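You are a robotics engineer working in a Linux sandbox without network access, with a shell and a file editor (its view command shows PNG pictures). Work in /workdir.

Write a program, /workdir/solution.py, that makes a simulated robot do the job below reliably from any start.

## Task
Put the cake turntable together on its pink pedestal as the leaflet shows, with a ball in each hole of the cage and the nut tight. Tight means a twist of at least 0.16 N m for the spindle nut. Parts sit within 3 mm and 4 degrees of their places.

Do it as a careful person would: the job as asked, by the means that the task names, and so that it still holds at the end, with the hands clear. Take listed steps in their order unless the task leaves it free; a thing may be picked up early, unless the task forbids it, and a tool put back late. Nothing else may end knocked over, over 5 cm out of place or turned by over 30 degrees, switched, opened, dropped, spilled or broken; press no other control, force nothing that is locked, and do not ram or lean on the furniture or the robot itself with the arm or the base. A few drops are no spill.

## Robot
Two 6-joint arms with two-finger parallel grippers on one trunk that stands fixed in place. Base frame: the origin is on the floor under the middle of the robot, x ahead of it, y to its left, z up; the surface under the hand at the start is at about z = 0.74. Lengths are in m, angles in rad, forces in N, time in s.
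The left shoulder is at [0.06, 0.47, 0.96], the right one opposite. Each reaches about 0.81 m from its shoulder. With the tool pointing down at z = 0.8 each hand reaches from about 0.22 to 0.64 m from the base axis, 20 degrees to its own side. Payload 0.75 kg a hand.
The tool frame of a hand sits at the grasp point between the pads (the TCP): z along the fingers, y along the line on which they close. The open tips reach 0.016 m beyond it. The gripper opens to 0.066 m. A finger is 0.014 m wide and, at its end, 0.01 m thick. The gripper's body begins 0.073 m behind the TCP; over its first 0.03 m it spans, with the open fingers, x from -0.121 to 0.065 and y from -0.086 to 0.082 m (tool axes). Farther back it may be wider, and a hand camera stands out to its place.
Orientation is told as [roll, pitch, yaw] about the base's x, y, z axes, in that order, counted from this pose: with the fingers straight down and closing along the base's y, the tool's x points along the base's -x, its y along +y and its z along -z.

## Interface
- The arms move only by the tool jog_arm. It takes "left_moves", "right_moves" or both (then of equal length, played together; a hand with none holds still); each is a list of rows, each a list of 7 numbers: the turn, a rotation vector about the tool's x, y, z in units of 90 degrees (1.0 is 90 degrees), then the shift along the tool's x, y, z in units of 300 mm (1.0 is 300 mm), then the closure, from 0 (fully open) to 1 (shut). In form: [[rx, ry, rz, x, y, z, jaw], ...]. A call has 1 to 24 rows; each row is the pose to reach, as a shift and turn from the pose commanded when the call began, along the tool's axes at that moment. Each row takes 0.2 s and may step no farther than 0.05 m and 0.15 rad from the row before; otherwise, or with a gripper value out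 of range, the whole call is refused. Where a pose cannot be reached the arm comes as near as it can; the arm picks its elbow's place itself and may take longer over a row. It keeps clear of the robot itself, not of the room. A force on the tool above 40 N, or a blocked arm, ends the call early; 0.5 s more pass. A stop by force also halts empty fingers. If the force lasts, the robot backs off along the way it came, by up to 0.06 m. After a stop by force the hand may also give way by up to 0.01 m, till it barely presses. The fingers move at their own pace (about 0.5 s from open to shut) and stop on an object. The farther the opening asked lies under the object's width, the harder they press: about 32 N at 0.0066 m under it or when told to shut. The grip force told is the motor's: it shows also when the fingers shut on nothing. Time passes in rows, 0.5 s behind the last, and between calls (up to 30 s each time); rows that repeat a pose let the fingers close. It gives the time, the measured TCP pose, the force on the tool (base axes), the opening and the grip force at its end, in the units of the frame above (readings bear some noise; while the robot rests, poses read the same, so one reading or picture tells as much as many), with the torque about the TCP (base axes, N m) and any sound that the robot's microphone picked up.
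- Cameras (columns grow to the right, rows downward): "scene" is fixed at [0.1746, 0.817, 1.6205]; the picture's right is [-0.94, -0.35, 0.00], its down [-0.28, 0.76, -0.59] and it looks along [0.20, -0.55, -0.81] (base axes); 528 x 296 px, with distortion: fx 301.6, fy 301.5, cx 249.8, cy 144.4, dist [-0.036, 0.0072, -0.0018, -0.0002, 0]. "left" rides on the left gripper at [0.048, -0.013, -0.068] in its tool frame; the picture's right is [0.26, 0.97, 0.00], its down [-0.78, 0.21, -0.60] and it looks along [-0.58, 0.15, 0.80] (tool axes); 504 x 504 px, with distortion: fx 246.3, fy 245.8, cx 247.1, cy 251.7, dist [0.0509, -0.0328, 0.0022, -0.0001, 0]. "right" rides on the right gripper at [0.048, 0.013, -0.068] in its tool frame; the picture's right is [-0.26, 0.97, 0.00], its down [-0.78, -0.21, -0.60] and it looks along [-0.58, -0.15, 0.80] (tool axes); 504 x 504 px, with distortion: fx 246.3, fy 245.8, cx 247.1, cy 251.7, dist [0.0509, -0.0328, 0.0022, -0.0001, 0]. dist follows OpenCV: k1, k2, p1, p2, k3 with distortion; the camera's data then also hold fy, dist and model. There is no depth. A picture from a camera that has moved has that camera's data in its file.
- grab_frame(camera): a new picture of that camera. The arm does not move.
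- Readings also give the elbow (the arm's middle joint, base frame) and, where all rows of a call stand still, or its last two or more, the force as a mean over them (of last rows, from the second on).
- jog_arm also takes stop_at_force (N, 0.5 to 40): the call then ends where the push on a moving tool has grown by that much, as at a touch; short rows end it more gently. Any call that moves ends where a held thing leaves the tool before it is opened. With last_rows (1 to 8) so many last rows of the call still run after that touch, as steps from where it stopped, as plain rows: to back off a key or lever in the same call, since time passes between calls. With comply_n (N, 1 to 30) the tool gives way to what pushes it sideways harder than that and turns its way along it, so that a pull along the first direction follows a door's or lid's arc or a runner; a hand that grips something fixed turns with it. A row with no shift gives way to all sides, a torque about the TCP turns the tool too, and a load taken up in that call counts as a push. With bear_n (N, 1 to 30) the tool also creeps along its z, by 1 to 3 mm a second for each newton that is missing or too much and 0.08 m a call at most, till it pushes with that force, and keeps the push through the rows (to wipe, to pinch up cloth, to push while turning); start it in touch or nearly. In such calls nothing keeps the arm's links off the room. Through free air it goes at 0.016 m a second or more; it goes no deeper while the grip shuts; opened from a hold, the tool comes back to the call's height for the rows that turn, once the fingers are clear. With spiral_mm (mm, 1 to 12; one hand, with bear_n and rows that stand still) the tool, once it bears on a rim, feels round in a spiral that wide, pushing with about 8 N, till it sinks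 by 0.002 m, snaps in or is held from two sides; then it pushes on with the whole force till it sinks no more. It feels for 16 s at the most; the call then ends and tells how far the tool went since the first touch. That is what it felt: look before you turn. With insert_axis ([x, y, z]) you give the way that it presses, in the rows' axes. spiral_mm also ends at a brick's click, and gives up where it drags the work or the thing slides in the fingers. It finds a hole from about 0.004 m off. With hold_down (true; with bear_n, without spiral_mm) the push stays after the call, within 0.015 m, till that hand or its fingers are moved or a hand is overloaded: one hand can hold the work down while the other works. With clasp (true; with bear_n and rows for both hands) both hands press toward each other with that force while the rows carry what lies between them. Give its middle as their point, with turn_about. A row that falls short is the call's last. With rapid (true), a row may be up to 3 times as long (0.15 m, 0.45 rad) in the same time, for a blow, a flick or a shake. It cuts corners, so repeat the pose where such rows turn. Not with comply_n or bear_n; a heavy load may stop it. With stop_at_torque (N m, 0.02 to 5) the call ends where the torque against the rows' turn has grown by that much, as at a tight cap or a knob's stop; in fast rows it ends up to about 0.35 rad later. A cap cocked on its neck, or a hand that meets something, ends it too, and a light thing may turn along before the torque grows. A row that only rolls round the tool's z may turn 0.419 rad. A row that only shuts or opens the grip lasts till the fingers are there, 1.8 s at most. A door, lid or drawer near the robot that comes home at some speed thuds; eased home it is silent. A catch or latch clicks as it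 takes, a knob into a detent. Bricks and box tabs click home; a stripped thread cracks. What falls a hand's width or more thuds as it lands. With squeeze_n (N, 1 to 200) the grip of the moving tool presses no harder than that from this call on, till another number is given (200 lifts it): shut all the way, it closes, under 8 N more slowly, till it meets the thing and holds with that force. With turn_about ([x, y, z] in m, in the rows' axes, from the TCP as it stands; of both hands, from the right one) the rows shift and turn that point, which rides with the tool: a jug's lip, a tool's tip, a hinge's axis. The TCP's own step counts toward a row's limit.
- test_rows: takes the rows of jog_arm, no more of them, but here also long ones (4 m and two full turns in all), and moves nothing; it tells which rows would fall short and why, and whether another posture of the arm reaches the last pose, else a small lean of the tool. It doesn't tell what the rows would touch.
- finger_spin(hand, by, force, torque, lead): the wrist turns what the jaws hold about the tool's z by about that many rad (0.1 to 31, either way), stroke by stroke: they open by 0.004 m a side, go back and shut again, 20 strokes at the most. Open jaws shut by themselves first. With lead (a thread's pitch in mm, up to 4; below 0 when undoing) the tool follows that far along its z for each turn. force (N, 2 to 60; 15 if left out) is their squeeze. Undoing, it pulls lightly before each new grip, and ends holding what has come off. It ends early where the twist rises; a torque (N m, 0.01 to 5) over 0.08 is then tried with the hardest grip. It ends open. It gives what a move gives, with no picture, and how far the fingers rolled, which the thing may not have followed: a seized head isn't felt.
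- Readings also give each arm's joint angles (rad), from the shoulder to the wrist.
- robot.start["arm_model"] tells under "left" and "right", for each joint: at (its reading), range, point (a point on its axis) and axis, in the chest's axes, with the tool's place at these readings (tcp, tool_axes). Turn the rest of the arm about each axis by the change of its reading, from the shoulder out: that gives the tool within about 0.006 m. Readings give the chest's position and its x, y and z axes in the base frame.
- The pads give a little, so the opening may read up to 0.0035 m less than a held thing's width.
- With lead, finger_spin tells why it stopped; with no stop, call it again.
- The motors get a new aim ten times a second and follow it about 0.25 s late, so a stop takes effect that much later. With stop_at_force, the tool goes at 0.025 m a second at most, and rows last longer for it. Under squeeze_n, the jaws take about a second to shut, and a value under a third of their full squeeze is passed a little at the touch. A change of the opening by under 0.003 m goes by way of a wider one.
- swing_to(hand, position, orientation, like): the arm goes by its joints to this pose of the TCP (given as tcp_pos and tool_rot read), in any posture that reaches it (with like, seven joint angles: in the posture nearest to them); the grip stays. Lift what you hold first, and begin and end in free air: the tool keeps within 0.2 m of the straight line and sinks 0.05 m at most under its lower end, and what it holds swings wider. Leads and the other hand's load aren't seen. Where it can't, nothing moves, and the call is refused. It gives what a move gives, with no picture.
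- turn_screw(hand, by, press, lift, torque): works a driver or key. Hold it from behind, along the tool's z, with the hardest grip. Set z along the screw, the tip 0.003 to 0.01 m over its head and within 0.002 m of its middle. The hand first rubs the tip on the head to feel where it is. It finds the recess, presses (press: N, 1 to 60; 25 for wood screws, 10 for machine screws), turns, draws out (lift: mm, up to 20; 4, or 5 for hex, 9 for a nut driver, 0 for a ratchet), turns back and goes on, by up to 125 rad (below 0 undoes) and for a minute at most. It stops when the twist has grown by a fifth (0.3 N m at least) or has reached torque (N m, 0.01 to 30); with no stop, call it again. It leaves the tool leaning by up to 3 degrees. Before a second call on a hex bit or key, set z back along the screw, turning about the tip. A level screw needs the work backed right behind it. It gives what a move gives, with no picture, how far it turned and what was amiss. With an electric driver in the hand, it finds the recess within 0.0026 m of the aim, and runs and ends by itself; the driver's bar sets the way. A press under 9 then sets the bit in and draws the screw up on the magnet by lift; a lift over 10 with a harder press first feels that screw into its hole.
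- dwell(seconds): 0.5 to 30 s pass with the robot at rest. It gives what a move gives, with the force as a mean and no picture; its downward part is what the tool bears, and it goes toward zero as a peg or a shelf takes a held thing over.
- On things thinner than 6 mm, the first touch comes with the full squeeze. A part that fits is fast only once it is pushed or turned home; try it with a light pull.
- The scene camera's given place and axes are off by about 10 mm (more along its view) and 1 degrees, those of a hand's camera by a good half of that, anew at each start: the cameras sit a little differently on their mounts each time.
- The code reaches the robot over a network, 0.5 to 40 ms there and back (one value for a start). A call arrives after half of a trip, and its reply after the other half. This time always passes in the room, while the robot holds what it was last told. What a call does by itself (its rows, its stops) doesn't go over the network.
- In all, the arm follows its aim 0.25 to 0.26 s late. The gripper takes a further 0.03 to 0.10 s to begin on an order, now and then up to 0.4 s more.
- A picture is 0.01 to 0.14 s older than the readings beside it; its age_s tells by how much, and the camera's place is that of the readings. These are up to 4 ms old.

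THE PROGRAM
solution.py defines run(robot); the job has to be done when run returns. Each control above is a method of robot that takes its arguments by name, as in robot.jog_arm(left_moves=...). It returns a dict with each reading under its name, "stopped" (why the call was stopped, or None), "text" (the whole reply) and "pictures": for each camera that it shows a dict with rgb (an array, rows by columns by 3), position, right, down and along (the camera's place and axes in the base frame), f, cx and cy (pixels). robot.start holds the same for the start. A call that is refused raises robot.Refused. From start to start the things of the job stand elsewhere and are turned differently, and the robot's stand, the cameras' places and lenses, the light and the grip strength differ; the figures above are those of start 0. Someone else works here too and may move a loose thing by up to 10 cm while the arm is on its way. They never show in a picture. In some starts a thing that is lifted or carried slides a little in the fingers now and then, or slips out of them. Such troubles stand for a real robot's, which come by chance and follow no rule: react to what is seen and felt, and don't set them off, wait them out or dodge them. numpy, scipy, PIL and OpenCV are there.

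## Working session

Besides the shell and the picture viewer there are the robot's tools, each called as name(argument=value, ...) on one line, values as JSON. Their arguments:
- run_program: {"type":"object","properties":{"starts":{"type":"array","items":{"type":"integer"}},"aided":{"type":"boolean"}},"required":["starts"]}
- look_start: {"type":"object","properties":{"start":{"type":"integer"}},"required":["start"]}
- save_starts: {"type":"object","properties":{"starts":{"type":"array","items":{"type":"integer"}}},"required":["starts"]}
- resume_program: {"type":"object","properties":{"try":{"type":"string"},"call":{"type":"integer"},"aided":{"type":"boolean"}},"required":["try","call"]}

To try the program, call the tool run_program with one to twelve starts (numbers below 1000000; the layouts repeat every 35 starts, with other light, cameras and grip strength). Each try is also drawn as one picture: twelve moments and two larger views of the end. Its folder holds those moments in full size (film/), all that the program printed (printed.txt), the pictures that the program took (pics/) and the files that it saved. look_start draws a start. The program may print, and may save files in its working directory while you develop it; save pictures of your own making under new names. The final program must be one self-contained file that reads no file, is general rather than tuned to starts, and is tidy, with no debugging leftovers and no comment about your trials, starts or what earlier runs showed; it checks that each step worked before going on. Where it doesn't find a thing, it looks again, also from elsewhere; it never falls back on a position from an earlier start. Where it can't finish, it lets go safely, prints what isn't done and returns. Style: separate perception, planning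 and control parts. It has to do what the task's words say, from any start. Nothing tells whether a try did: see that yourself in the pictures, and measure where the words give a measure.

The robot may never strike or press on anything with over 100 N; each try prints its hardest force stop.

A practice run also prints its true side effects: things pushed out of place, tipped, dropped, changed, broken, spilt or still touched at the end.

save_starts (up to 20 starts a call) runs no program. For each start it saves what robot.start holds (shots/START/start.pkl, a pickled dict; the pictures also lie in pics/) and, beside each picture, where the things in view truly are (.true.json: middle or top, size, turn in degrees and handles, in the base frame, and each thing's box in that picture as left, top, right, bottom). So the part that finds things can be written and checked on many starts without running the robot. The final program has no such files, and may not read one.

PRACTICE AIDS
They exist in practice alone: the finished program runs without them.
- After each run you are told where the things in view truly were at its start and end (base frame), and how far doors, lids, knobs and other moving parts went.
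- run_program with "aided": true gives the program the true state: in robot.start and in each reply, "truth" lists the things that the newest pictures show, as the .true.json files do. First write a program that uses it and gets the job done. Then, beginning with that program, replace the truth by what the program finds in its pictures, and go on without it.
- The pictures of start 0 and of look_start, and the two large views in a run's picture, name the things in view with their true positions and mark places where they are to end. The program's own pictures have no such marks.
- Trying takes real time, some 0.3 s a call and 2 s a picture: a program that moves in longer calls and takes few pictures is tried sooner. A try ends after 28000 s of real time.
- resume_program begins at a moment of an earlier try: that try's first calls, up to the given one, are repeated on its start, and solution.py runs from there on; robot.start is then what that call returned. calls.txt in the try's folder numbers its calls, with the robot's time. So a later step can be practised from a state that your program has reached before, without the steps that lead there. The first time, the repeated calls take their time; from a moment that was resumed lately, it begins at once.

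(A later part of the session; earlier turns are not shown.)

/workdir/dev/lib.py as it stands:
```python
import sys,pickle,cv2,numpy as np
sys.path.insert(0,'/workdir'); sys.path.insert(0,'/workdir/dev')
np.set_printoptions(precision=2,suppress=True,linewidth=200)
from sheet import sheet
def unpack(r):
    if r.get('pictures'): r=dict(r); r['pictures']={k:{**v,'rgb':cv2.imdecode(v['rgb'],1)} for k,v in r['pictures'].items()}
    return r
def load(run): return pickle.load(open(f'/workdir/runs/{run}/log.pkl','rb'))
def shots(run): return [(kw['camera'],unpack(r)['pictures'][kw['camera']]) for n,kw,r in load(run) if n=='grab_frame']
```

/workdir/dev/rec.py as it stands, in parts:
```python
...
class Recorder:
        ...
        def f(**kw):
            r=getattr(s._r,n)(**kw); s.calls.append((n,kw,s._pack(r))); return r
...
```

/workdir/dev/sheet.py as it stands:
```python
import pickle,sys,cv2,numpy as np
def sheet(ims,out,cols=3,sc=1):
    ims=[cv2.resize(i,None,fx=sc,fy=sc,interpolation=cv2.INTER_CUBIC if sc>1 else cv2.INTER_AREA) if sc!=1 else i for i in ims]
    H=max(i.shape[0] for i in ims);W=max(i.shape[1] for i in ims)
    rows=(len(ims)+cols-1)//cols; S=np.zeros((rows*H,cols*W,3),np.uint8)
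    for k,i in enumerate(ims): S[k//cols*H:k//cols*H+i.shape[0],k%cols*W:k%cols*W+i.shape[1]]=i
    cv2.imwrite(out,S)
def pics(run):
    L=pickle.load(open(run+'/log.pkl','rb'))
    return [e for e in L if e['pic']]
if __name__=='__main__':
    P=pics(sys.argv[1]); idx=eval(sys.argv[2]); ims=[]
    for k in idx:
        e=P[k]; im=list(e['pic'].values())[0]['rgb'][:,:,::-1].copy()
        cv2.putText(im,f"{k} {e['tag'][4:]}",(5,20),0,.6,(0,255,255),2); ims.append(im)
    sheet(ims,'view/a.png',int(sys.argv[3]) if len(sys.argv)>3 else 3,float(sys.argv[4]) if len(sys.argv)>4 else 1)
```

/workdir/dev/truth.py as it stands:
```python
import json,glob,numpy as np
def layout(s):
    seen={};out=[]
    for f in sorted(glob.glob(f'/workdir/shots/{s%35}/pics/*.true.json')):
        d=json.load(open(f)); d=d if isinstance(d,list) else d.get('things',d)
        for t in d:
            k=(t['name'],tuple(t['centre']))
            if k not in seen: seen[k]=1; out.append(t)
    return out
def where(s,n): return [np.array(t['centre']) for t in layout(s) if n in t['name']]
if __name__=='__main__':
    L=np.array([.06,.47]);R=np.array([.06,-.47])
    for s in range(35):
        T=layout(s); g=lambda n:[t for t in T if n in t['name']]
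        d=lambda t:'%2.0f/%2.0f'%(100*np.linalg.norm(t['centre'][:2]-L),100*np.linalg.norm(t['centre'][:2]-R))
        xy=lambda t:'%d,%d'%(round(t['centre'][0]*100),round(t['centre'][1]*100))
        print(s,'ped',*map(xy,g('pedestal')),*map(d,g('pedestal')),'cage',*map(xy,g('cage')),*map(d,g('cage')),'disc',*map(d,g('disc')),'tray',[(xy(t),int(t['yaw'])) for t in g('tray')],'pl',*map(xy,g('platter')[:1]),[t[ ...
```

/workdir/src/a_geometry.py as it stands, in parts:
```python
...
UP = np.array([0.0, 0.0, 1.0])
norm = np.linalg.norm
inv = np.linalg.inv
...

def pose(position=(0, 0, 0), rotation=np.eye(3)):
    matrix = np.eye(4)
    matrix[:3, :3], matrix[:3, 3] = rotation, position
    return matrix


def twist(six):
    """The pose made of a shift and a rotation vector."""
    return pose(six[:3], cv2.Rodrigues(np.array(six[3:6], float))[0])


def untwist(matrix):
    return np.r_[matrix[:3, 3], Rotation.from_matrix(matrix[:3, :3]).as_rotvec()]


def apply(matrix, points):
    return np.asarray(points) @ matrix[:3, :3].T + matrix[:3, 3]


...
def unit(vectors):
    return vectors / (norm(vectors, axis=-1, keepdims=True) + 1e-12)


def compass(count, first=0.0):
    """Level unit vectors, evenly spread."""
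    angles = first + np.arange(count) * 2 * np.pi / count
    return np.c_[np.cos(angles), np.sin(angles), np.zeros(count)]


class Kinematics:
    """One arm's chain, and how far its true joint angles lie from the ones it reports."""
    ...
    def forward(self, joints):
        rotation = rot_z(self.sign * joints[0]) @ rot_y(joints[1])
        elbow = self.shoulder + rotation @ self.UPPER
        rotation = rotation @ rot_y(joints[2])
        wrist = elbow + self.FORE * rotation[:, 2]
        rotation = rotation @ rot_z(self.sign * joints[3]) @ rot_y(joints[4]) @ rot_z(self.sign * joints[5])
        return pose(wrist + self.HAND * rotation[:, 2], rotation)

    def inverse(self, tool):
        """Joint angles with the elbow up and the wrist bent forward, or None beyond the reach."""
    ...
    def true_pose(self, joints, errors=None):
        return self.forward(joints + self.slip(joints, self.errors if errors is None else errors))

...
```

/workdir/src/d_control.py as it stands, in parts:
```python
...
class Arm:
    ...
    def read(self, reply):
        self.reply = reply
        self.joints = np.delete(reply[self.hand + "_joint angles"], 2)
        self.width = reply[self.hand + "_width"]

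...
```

View /workdir/view/a.png

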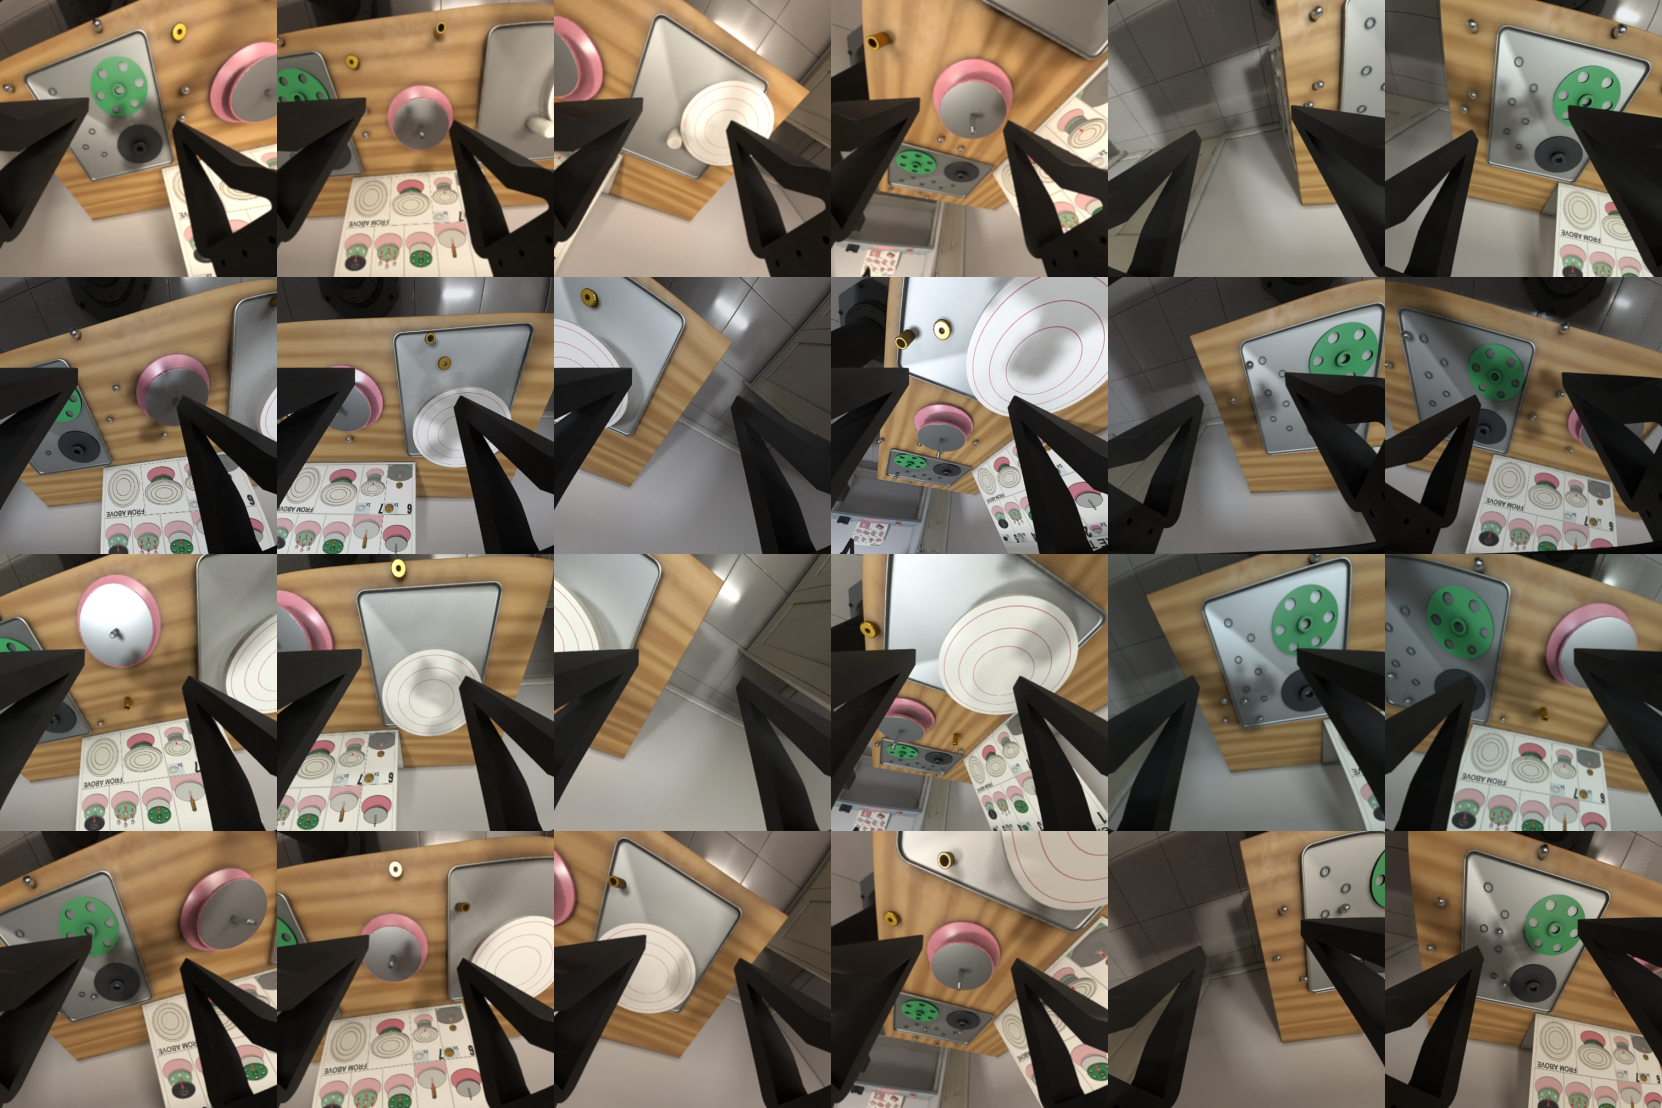

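View /workdir/view/b.png

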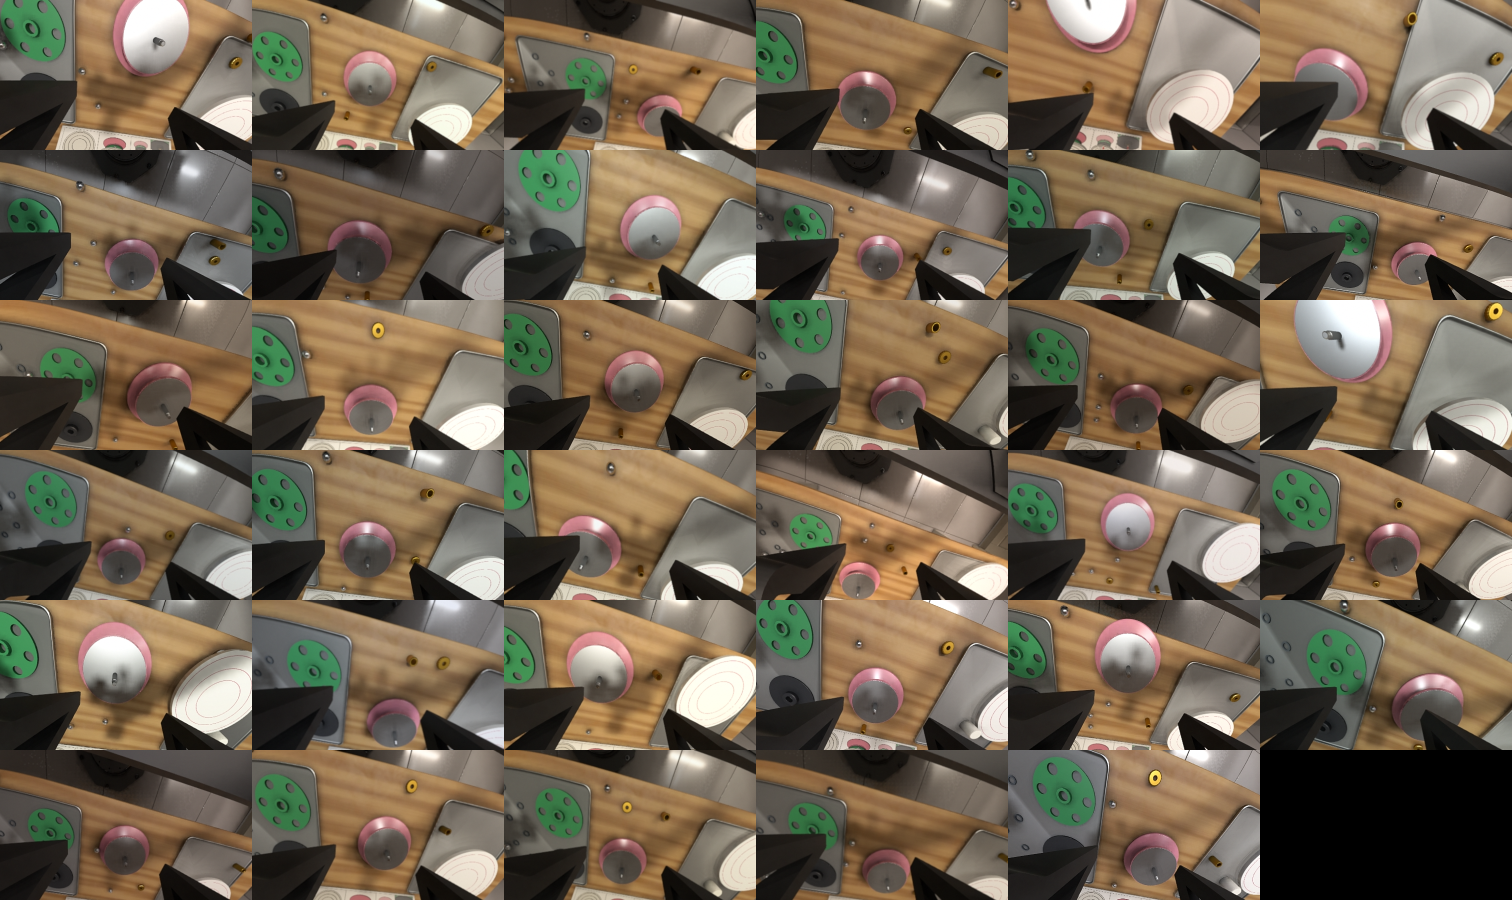

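```bash
cd /workdir; cat > src/b_perception.py <<'E'


# ======================================================================================================
# Perception
# ======================================================================================================

class Shape:
    """A part as the camera sees it: edges and round bodies about an origin in the middle of its foot.

    A cue names the colour on the inner side of an outline. Bodies are cylinders (radius, bottom, top).
    """

    def __init__(self, name, bodies=(), cue=None):
        self.name, self.bodies, self.cue = name, list(bodies), cue
        self.edges, self.walls, self.sphere = [], [], 0.0

    def edge(self, points, tangents, faces, cue, crease):
        """Edge points between two faces; they show as an outline, or also as a crease."""
        spread = [np.broadcast_to(np.array(item, float), np.shape(points)) for item in (points, tangents, *faces)]
        self.edges.append((*spread, cue, crease))
        return self

    def rim(self, radius, height, lid=1, cue=None, crease=False, hole=False, at=(0, 0), count=None):
        around = compass(count or int(np.clip(radius * 1500, 20, 96)))
        return self.edge(np.r_[at, height] + radius * around, np.cross(UP, around),
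                         (-around if hole else around, lid * UP), cue, crease)

    def drum(self, radius, bottom, top, cue=None, **options):
        if top - bottom > 0.6 * radius and not options:
            self.walls.append((radius, bottom, top, cue))
        return self.rim(radius, top, 1, cue, **options).rim(radius, bottom, -1, cue, **options)

    def line(self, start, end, outward, cue=None, count=16):
        points = np.linspace(start, end, count)
        return self.edge(points, unit(points[-1] - points[0]), (outward, outward), cue, None)

    def ball(self, radius):
        self.sphere = radius
        return self

    def outline(self, eye, every=1):
        """Yields points, unit steps outward across the sight line, which points show, and the cue."""
        eye = eye[..., None, :]
        for points, tangents, first, second, cue, crease in self.edges:
            points, tangents, first, second = (item[::every] for item in (points, tangents, first, second))
            sight = eye - points
            faces = (sight * first).sum(-1) > 0, (sight * second).sum(-1) > 0
            across = unit(np.cross(tangents, sight))
            across *= np.sign((across * (first + second)).sum(-1, keepdims=True) + 1e-9)
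            shows = faces[0] | faces[1] if crease else faces[0] ^ faces[1]
            yield points + 0 * sight, across, shows | (crease is None), cue
        for radius, bottom, top, cue in self.walls:
            heights = np.linspace(bottom, top, int((top - bottom) / 0.0025) + 2)[1:-1][::every]
            graze = np.arccos(np.minimum(1, radius / (norm(eye[..., :2], axis=-1) + 1e-9)))
            angles = np.arctan2(eye[..., 1], eye[..., 0]) + graze * np.repeat([1, -1], len(heights))
            across = np.stack([np.cos(angles), np.sin(angles), 0 * angles], -1)
            yield radius * across + np.tile(heights, 2)[:, None] * UP, across, graze + 0 * angles > 0.2, cue
        if self.sphere:
            sight, around = eye - self.sphere * UP, compass(32 // every)
            level = unit(np.cross(sight, [0.02, 0.03, 1.0]))
            across = around[:, :1] * level + around[:, 1:2] * np.cross(unit(sight), level)
            reach = self.sphere / np.sqrt(1 - self.sphere ** 2 / (sight ** 2).sum(-1, keepdims=True))
            yield self.sphere * UP + reach * across, across, np.ones(across.shape[:-1], bool), None

    def hides(self, points, eye, shrink=0.0006):
        """Which points lie behind one of the bodies."""
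        sight, hidden = eye - points, np.zeros(points.shape[:-1], bool)
        climb = np.where(abs(sight[..., 2]) < 1e-9, 1e-9, sight[..., 2])
        nearest = -(points[..., :2] * sight[..., :2]).sum(-1) / ((sight[..., :2] ** 2).sum(-1) + 1e-12)
        for radius, bottom, top in self.bodies:
            ends = np.clip([(height - points[..., 2]) / climb for height in (bottom + shrink, top - shrink)], 0, 1)
            passing = points[..., :2] + np.clip(nearest, ends.min(0), ends.max(0))[..., None] * sight[..., :2]
            hidden |= (ends[0] != ends[1]) & (norm(passing, axis=-1) < radius - shrink)
        return hidden

    @property
    def radius(self):
        return max(body[0] for body in self.bodies)

    @property
    def height(self):
        return max(body[2] for body in self.bodies)


RACE, SHOULDER, THREAD_TOP = 0.0541, 0.095, 0.109  # heights above the pedestal's foot
TRAY_FLOOR, TRAY_RIM, TRAY_HALF = 0.004, 0.012, np.array([0.17, 0.14])
LEAFLET_HALF, LEAFLET_TOP = 0.21, np.array([0.193, 0.0, 0.265])
POCKETS = 0.047 * compass(6)

PEDESTAL = Shape("pedestal", [(0.085, 0, 0.0078), (0.0645, 0.047, RACE), (0.005, RACE, THREAD_TOP)], "pink")
PEDESTAL.rim(0.085, 0.0078, cue="pink").rim(0.085, 0.001, -1, "pink").rim(0.06425, RACE, cue="grey", crease=True)
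BUSH = Shape("bush", [(0.009, 0, 0.041)], "brass").drum(0.009, 0, 0.041, "brass")
CAGE = Shape("cage", [(0.064, 0, 0.005), (0.015, 0.005, 0.018)], "green").drum(0.064, 0, 0.005, "green")
for pocket in POCKETS:
    CAGE.rim(0.01025, 0.005, 1, "green", hole=True, at=pocket[:2])
BALL = Shape("ball", [(0.0095, 0, 0.019)]).ball(0.0095)
DISC = Shape("disc", [(0.064, 0, 0.0047), (0.02, 0.0047, 0.021)], "dark").drum(0.064, 0, 0.0047, "dark")
NUT = Shape("nut", [(0.014, 0, 0.013)], "brass").drum(0.0138, 0, 0.013, "brass")
PLATTER = Shape("platter", [(0.026, 0, 0.025), (0.11, 0.025, 0.039)], "white").rim(0.11, 0.039, cue="white", crease=True)


def tray_shape():
    shape = Shape("tray", cue="grey")
    for normal in compass(4):
        middle, along = np.r_[TRAY_HALF, 0] * normal + TRAY_RIM * UP, np.r_[TRAY_HALF - 0.025, 0] * np.cross(UP, normal)
        shape.line(middle - along, middle + along, normal, "grey", 24)
    return shape


def leaflet_shape():
    half = np.array([0, LEAFLET_HALF, 0])
    shape = Shape("leaflet", cue="white").line(-half, half, -LEAFLET_TOP, "white", 40)
    return shape.line(half, half + LEAFLET_TOP / 2, half, "white").line(-half, LEAFLET_TOP / 2 - half, -half, "white")


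TRAY, LEAFLET = tray_shape(), leaflet_shape()

FINGER_TIP, FINGER_FRONT, FINGER_BACK = 0.016, 0.00481, -0.00481


def finger_corners(side, width):
    """A finger's two corners at the tip, and the ways in which its outline runs back from them."""
    near, far = (np.array([x, side * width / 2, FINGER_TIP]) for x in (FINGER_FRONT, FINGER_BACK))
    return near, far, np.array([0.209, side * 0.414, -1]), np.array([-0.350, side * 0.0953, -1])


def fingers_shape(width):
    shape = Shape("fingers")
    for side in (1, -1):
        near, far, near_way, far_way = finger_corners(side, width)
        back = near + [0, side * 0.0026, 0]
        shape.line(0.85 * near + 0.15 * far, 0.15 * near + 0.85 * far, [0, -side, 1], "dark", 8)
        shape.line(far + 0.003 * far_way, far + 0.05 * far_way, [-1, -side, 0], "dark", 24)
        shape.line(back + 0.003 * near_way, back + 0.036 * near_way, [1, side * 0.3, 1], "dark", 20)
    return shape


def sample(image, pixels):
    pixels = np.asarray(pixels, np.float32)
    flat = pixels.reshape(-1, pixels.shape[-2], 2)
    parts = [cv2.remap(image, flat[row:row + 30000], None, cv2.INTER_LINEAR, borderMode=cv2.BORDER_REPLICATE)
             for row in range(0, len(flat), 30000)]
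    return np.concatenate(parts).reshape(pixels.shape[:-1] + image.shape[2:])


class Camera:
    """A hand's camera: its lens, where it truly sits on the hand, and its colour cast."""

    WOOD = np.array([1.0, 0.68, 0.385])

    def __init__(self, shot, chain, joints):
        self.chain = chain
        self.focus, self.centre = np.array([shot["f"], shot["fy"]]), np.array([shot["cx"], shot["cy"]])
        self.distortion = np.array(shot["dist"], float)
        self.told = inv(chain.forward(joints)) @ self.place_of(shot)
        self.mount = self.by_fingers = self.told
        self.gains = np.ones(3, np.float32)

    @staticmethod
    def place_of(shot):
        axes = np.array([shot["right"], shot["down"], shot["along"]]).T
        return pose(shot["position"], Rotation.from_matrix(axes).as_matrix())

    def project(self, points):
        depth = np.maximum(points[..., 2], 1e-4)
        x, y = points[..., 0] / depth, points[..., 1] / depth
        k1, k2, p1, p2, k3 = self.distortion
        square = np.minimum(x * x + y * y, 2.5)
        radial = 1 + square * (k1 + square * (k2 + square * k3))
        radial, mixed = radial + 2 * np.clip(p1 * y + p2 * x, -0.1, 0.1), square[..., None] * [p2, p1]
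        return (np.stack([x * radial, y * radial], -1) + mixed) * self.focus + self.centre

    def rays(self, pixels):
        matrix = np.array([[self.focus[0], 0, self.centre[0]], [0, self.focus[1], self.centre[1]], [0, 0, 1]])
        flat = cv2.undistortPoints(np.asarray(pixels, float).reshape(-1, 1, 2), matrix, self.distortion)
        return np.c_[flat.reshape(-1, 2), np.ones(len(flat))]

    def balance(self, images):
        """Sets the gains so that the table's wood has the same hue in every light."""
        colours = np.concatenate([image[:220:4, ::4].reshape(-1, 3) for image in images]).astype(float)
        colours = colours[(colours[:, 0] > 50) & (colours[:, 0] < 245)]
        hues = colours / colours[:, :1]
        wood = (hues[:, 2] < 0.72 * hues[:, 1]) & (hues[:, 2] > 0.15) & (hues[:, 1] > 0.5) & (hues[:, 1] < 0.9)
        if wood.sum() > 200:
            self.gains = (self.WOOD / np.median(hues[wood], 0)).astype(np.float32)


class Picture:
    """A picture of a hand's camera, with the arm's posture and what the hand itself covers."""

    def __init__(self, camera, shot, width):
        self.camera, self.raw, self.width = camera, shot["rgb"], width
        self.joints = camera.chain.inverse(camera.place_of(shot) @ inv(camera.told))
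        self.forget()

    def forget(self):
        """Drops what was worked out with an earlier calibration."""
        self.layers = {}

    @property
    def tool(self):
        return self.camera.chain.true_pose(self.joints)

    @property
    def place(self):
        return self.tool @ self.camera.mount

    def layer(self, name):
        """The colours, a colour cue, or the pixels in which the room cannot be seen."""
        if name not in self.layers:
            self.layers[name] = np.float32(self.covered() if name == "covered" else self.tint(name))
        return self.layers[name]

    def tint(self, name):
        if name == "colour":
            return cv2.GaussianBlur(self.raw.astype(np.float32) * self.camera.gains, (0, 0), 0.7)
        colour = self.layer("colour")
        red, green, blue = cv2.split(colour)
        light = (red + green + blue) / 3 + 8
        if name == "pink":
            return np.clip(((red + blue) / 2 - green) / light * 5, 0, 1)
        if name == "green":
            return np.clip((green - (red + blue) / 2) / light * 3, 0, 1)
        if name == "brass":
            return np.clip((np.minimum(green, red * 0.8) - blue) / (green + 6) * 5 - 2.3, 0, 1)
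        if name == "grey":
            return np.clip(1.4 - (red - np.minimum(green, blue)) / light * 3, 0, 1)
        return np.log(blue + 8) * 2 if name == "white" else -np.log(light) * 2

    def covered(self):
        mask = np.ones(self.raw.shape[:2], np.uint8)
        mask[4:-4, 4:-4] = 0
        for side in (1, -1):
            near, far, near_way, far_way = finger_corners(side, self.width)
            back = near + [0, side * 0.0026, 0]
            chain = [far + length * far_way for length in (0.075, 0.06, 0.04, 0.02, 0)] + [near]
            chain += [back + length * near_way for length in (0, 0.015, 0.03)]
            pixels = self.camera.project(apply(inv(self.camera.mount), np.array(chain)))
            edge = np.sign(pixels[-1, 0] - pixels[5, 0]) * 2000
            rise = min(0, (pixels[-1, 1] - pixels[-2, 1]) / abs(pixels[-1, 0] - pixels[-2, 0]))
            corners = [pixels[-1] + [edge, 2000 * rise], [edge, 2000], [pixels[0, 0], 2000]]
            cv2.fillPoly(mask, [np.int32(np.vstack([pixels, corners]).round())], 1)
        return cv2.dilate(mask, np.ones((7, 7), np.uint8))

    def clear(self, pixels):
        return sample(self.layer("covered"), pixels) < 0.5

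    def trace(self, pixels, normals, cue, reach):
        """How far along each normal the best edge lies, in pixels, and whether there is one."""
        steps = np.arange(-reach - 2, reach + 2.01, 0.5)
        lines = pixels[:, None] + steps[:, None] * normals[:, None]
        colours, steps = sample(self.layer("colour"), lines), steps[4:-4]
        slope = norm(colours[:, 5:-3] - colours[:, 3:-5], axis=2)
        score = slope / np.sqrt(colours[:, 4:-4].mean(2) + 10) * np.exp(-0.7 * (steps / reach) ** 2)
        if cue:
            level = sample(self.layer(cue), lines)
            score *= np.clip(3 * (level[:, :-8] - level[:, 8:]) - 0.15, 0, 1)
        score[:, 1:-1] *= (slope[:, 1:-1] >= slope[:, 2:]) & (slope[:, 1:-1] > slope[:, :-2])
        score[:, [0, -1]] = 0
        rows, best = np.arange(len(pixels)), np.clip(score.argmax(1), 1, len(steps) - 2)
        before, peak, after = (slope[rows, best + step] for step in (-1, 0, 1))
        fine = np.clip(0.25 * (before - after) / np.minimum(before - 2 * peak + after, -1e-6), -0.5, 0.5)
        return steps[best] + fine, score[rows, best] > 0.3


@dataclass
class Fit:
    """Where a shape was found; the share of its visible outline that lies on edges tells how surely."""
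    place: np.ndarray
    share: float
    count: int
    weight: np.ndarray


def measure(shape, place, picture, reach, blockers):
    """The outline's misses in pixels, how they change with the shape's pose, and which have an edge."""
    relative = inv(picture.place) @ place
    eye, parts = inv(relative)[:3, 3], [(np.zeros(0), np.zeros((0, 6)), np.zeros(0, bool))]
    for points, across, shows, cue in shape.outline(eye):
        pixels = picture.camera.project(apply(relative, points))
        shows = shows & ~shape.hides(points, eye)
        if shape.name != "fingers":
            shows &= picture.clear(pixels)
        for blocker in blockers:
            inward = inv(blocker.place) @ place
            shows &= ~blocker.shape.hides(apply(inward, points), apply(inward, eye), -0.0015)
        if not shows.any():
            continue
        points, across, pixels = points[shows], across[shows], pixels[shows]
        moved = picture.camera.project(apply(relative, points[:, None] + 1e-5 * np.eye(3)))
        flow = (moved - pixels[:, None]) / 1e-5
        along = np.einsum("ni,nij->nj", np.cross(across, eye - points), flow)
        normals = unit(along[:, ::-1] * [1, -1])
        normals *= np.sign(np.einsum("ni,nij,nj->n", across, flow, normals))[:, None]
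        pull = np.einsum("nij,nj->ni", flow, normals)
        misses, found = picture.trace(pixels, normals, cue, reach)
        parts.append((misses, np.c_[pull, np.cross(points, pull)], found))
    return [np.concatenate(column) for column in zip(*parts)]


def fit(shape, guess, pictures, doubt, reaches=(8, 5, 3, 2), blockers=()):
    """Moves the shape from a guess, uncertain by doubt in its own six axes, onto the pictures' edges."""
    place, prior = guess, np.diag(1 / np.square(doubt))
    for reach in reaches:
        misses, slopes, found = map(np.concatenate, zip(*(measure(shape, place, picture, reach, blockers)
                                                          for picture in pictures)))
        drift, step = untwist(inv(guess) @ place), np.zeros(6)
        for scale in reach * np.array([1, 0.5, 0.3, 0.2, 0.2]):
            trust = found / (1 + ((misses - slopes @ step) / scale) ** 2) / max(1, reach / 2) ** 2
            weight = slopes.T @ (slopes * trust[:, None])
            step = np.linalg.solve(weight + prior, slopes.T @ (trust * misses) - prior @ drift)
        place = place @ twist(step)
    hits = found & (abs(misses - slopes @ step) < 0.8)
    return Fit(place, hits.sum() / max(len(hits), 1), int(hits.sum()), weight)


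def scan(shape, picture, level, step, gap, most=6):
    """The likeliest places of a shape that stands at this level, as (score, position), best first."""
    height, width = picture.raw.shape[:2]
    grid = np.stack(np.meshgrid(np.arange(0, width, step), np.arange(0, height, step)), -1)
    place = picture.place
    rays = picture.camera.rays(grid) @ place[:3, :3].T
    spots = place[:3, 3] + rays * ((level - place[2, 3]) / np.minimum(rays[:, 2], -1e-6))[:, None]
    keep = np.flatnonzero((abs(spots[:, :2] - [0.48, 0.18]) < [0.3, 0.75]).all(1)
                          & (norm(spots - place[:3, 3], axis=1) < 0.55))
    if not len(keep):
        return []
    spots, eyes = spots[keep], np.float32(place[:3, 3] - spots[keep])
    total, seen, whole = np.zeros((3, len(keep)))
    for points, across, shows, cue in shape.outline(eyes, 2):
        sight = points - eyes[:, None]
        offset = across * norm(sight, axis=-1, keepdims=True) * gap / picture.camera.focus[0]
        inner, outer = (picture.camera.project((sight + way * offset) @ place[:3, :3]) for way in (-1, 1))
        clear = shows & picture.clear(inner) & picture.clear(outer)
        if cue:
            contrast = sample(picture.layer(cue), inner) - sample(picture.layer(cue), outer)
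        else:
            first, second = (sample(picture.layer("colour"), pixels) for pixels in (inner, outer))
            contrast = 3 * norm(first - second, axis=-1) / (norm(first + second, axis=-1) / 2 + 30)
        total += (np.clip(contrast, -0.7, 0.7) / 0.7 * clear).sum(1)
        seen, whole = seen + clear.sum(1), whole + shows.sum(1)
    scores, found = total / np.maximum(seen, 0.6 * whole + 1e-6), []
    while len(found) < most and scores.max() > 0.25:
        best = scores.argmax()
        found.append((scores[best], spots[best]))
        scores[norm(spots - spots[best], axis=1) < (1.6 * shape.radius if shape.bodies else 0.2)] = 0
    return found


def calibrate_mount(camera, pictures):
    """Finds where the camera sits on the hand from the outline of the open fingers."""
    still = Picture.__new__(Picture)
    still.camera, still.joints, still.width = camera, pictures[0].joints, pictures[0].width
    still.raw, still.layers = np.sort([picture.raw for picture in pictures], 0)[len(pictures) * 3 // 4], {}
    shape, camera.mount = fingers_shape(still.width), camera.told
    fits = [fit(shape, still.tool @ pose(offset), [still], [0.006] * 3 + [0.008] * 3, (30, 20, 12, 7, 4, 3, 2, 2))
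            for offset in [(0, 0, 0), (0.008, 0, 0), (-0.008, 0, 0), (0, 0, 0.01), (0, 0, -0.01)]]
    best = max(fits, key=lambda found: found.count)
    camera.mount = camera.by_fingers = inv(best.place) @ still.tool @ camera.told
    return best
E
cat > dev/off2.py <<'E'
from lib import *
import time,importlib,glob
from truth import layout,where
exec(''.join(open(f).read() for f in sorted(glob.glob('/workdir/src/[abc]_*.py'))))
def setup(run):
    L=load(run); st=unpack(L[0][2]); cams={}; P=[]
    for h,s in(('left',-1),('right',1)):
        cams[h]=Camera(st['pictures'][h],Kinematics([.06,-.47*s,.96],s),np.delete(st[h+'_joint angles'],2))
    last=st
    for n,kw,r in L[1:]:
        if n=='note': continue
        if n=='grab_frame': h=kw['camera']; p=Picture(cams[h],unpack(r)['pictures'][h],last[h+'_width']); p.hand=h; p.truth=r.get('truth'); P.append(p)
        elif 'time' in r: last=r
    return cams,P
def draw(pic,items,im=None,sc=1):
    if im is None: im=cv2.resize(pic.raw[:,:,::-1],None,fx=sc,fy=sc,interpolation=cv2.INTER_CUBIC).copy()
    for shape,place,col in items:
        rel=inv(pic.place)@place; eye=inv(rel)[:3,3]
        for X,_,sh,_ in shape.outline(eye):
            for u in pic.camera.project(apply(rel,X[sh&~shape.hides(X,eye)])):
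                if abs(u).max()<900: cv2.circle(im,tuple(np.int32(((u+.5)*sc-.5)*8)),6,col,-1,cv2.LINE_AA,3)
    return im
E
cat > dev/t1.py <<'E'
from off2 import *
ims=[]
for s in(0,2,6,17,31):
    cams,P=setup(f'011_start{s}')
    for h,c in cams.items():
        ps=[p for p in P if p.hand==h]; c.balance([p.raw for p in ps]); t=time.time(); f=calibrate_mount(c,ps[:4])
        print(s,h,c.gains,round(f.share,2),f.count,untwist(c.mount@inv(c.told))[3:]*1e3,(c.mount-c.told)[:3,3]*1e3,round(time.time()-t,2))
    if s in(2,6):
      for k in(0,2,7,18):
        p=P[k]; it=[]
        for sh,lv in((PEDESTAL,.74),(CAGE,.744),(DISC,.744),(PLATTER,.757),(TRAY,.74),(LEAFLET,.74)):
            t=time.time(); c=scan(sh,p,lv,6,6,2); print('  ',k,sh.name,[(round(a,2),b[:2]) for a,b in c],round(time.time()-t,2))
            if c and c[0][0]>.4: it.append((sh,pose(c[0][1]),(0,255,255)))
        im=draw(p,it); im[p.layer('covered')>0,0]=120; ims.append(im)
sheet(ims,'/workdir/view/a.png',4,.8)
E
export OMP_NUM_THREADS=1 OPENBLAS_NUM_THREADS=1; python3 dev/t1.py | sed 's/np.float64//g; s/array//g'
```

```text
0 left [1.   0.9  0.78] 1.0 104 [-4.27 -7.61 -4.87] [-11.57   0.19   6.57] 0.26
0 right [1.   0.92 0.8 ] 1.0 104 [-2.64 -6.35 -1.96] [-8.24 -0.37  7.83] 0.24
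2 left [1.   0.91 0.81] 1.0 104 [-5.    6.44 -5.68] [-3.19  1.9  -9.16] 0.26
2 right [1.   0.85 0.75] 1.0 104 [-1.91  0.55  9.47] [0.24 1.91 3.42] 0.23
   0 pedestal [((0.56), ([0.47, 0.35])), ((0.25), ([0.38, 0.08]))] 1.13
   0 cage [((0.53), ([0.39, 0.07]))] 0.28
   0 disc [((1.0), ([0.54, 0.08])), ((0.69), ([0.47, 0.36]))] 0.3
   0 platter [((0.52), ([ 0.5 , -0.05])), ((0.41), ([0.43, 0.36]))] 0.09
   0 tray [((0.51), ([0.48, 0.02]))] 0.07
   0 leaflet [((0.7), ([ 0.31, -0.07])), ((0.59), ([0.27, 0.15]))] 0.06
   2 pedestal [((0.44), ([0.47, 0.35]))] 0.38
   2 cage [((0.27), ([0.39, 0.07]))] 0.43
   2 disc [((0.71), ([0.6 , 0.13])), ((0.61), ([0.49, 0.36]))] 0.18
   2 platter [((0.5), ([0.34, 0.36])), ((0.39), ([0.38, 0.59]))] 0.22
   2 tray [((0.29), ([0.48, 0.03]))] 0.12
   2 leaflet [((0.95), ([0.67, 0.34])), ((0.65), ([0.27, 0.17]))] 0.09
   7 pedestal [((0.55), ([0.47, 0.34])), ((0.28), ([0.38, 0.16]))] 0.3
   7 cage [((0.69), ([0.4 , 0.06]))] 0.4
   7 disc [((0.99), ([0.55, 0.1 ])), ((0.52), ([0.39, 0.11]))] 0.35
   7 platter [((0.49), ([0.38, 0.09])), ((0.41), ([0.7 , 0.25]))] 0.11
   7 tray [((0.47), ([0.46, 0.02]))] 0.1
   7 leaflet [((0.79), ([0.65, 0.33])), ((0.48), ([0.38, 0.37]))] 0.07
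   18 pedestal [] 0.48
   18 cage [((0.46), ([0.36, 0.08]))] 0.59
   18 disc [((1.0), ([0.52, 0.07])), ((0.86), ([0.36, 0.07]))] 0.2
   18 platter [((0.54), ([ 0.29, -0.09])), ((0.45), ([0.57, 0.19]))] 0.11
   18 tray [((0.61), ([0.44, 0.02])), ((0.27), ([0.24, 0.02]))] 0.1
   18 leaflet [((0.75), ([0.28, 0.1 ])), ((0.65), ([ 0.59, -0.07]))] 0.07
6 left [1.   0.85 0.7 ] 0.98 102 [-6.02  3.54 -2.79] [-10.25   4.1    4.89] 0.19
6 right [1.   0.84 0.7 ] 1.0 104 [ 6.86 -3.47  3.29] [ -2.29   3.16 -10.97] 0.16
   0 pedestal [((0.56), ([0.48, 0.17])), ((0.3), ([ 0.58, -0.08]))] 0.26
   0 cage [((0.31), ([ 0.45, -0.11]))] 0.29
   0 disc [((1.0), ([ 0.59, -0.12])), ((0.79), ([0.26, 0.09]))] 0.16
   0 platter [((0.45), ([0.34, 0.16])), ((0.38), ([ 0.55, -0.13]))] 0.08
   0 tray [((0.65), ([ 0.5 , -0.17]))] 0.07
   0 leaflet [((0.93), ([0.72, 0.11])), ((0.79), ([0.31, 0.11]))] 0.05
   2 pedestal [((0.6), ([0.47, 0.18]))] 0.25
   2 cage [] 0.24
   2 disc [((0.81), ([0.25, 0.25])), ((0.55), ([0.49, 0.18]))] 0.15
   2 platter [((0.74), ([0.55, 0.44])), ((0.41), ([0.42, 0.17]))] 0.08
   2 tray [((0.62), ([0.5 , 0.45])), ((0.28), ([0.3 , 0.45]))] 0.07
   2 leaflet [((0.84), ([0.7 , 0.12])), ((0.79), ([0.31, 0.16]))] 0.08
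   7 pedestal [((0.49), ([0.45, 0.18]))] 0.27
   7 cage [] 0.4
   7 disc [((0.56), ([0.47, 0.17])), ((0.51), ([0.24, 0.35]))] 0.17
   7 platter [((0.61), ([0.54, 0.42])), ((0.36), ([0.38, 0.08]))] 0.22
   7 tray [((0.35), ([0.49, 0.44])), ((0.29), ([0.51, 0.04]))] 0.07
   7 leaflet [((0.87), ([0.67, 0.14])), ((0.47), ([0.3 , 0.31]))] 0.06
   18 pedestal [((0.32), ([0.47, 0.17])), ((0.26), ([ 0.55, -0.1 ]))] 0.4
   18 cage [((0.51), ([ 0.42, -0.11]))] 0.44
   18 disc [((0.97), ([ 0.58, -0.12])), ((0.79), ([ 0.23, -0.03]))] 0.19
   18 platter [((0.51), ([ 0.51, -0.15])), ((0.35), ([0.33, 0.11]))] 0.16
   18 tray [((0.68), ([ 0.5 , -0.17]))] 0.09
   18 leaflet [((0.87), ([0.7 , 0.14])), ((0.73), ([ 0.29, -0.12]))] 0.07
17 left [1.   0.86 0.74] 1.0 104 [10.78 -3.78  0.24] [-8.55  1.89  4.02] 0.24
17 right [1.   0.82 0.69] 1.0 104 [-2.85 -6.75  4.26] [-7.24 -1.37  6.12] 0.24
31 left [1.   0.9  0.79] 1.0 104 [-3.1  2.3 -2.7] [-1.57 -2.27  0.52] 0.2
31 right [1.   0.91 0.82] 1.0 104 [-3.11  5.4  -2.72] [-12.33  -7.6   -1.03] 0.18
```

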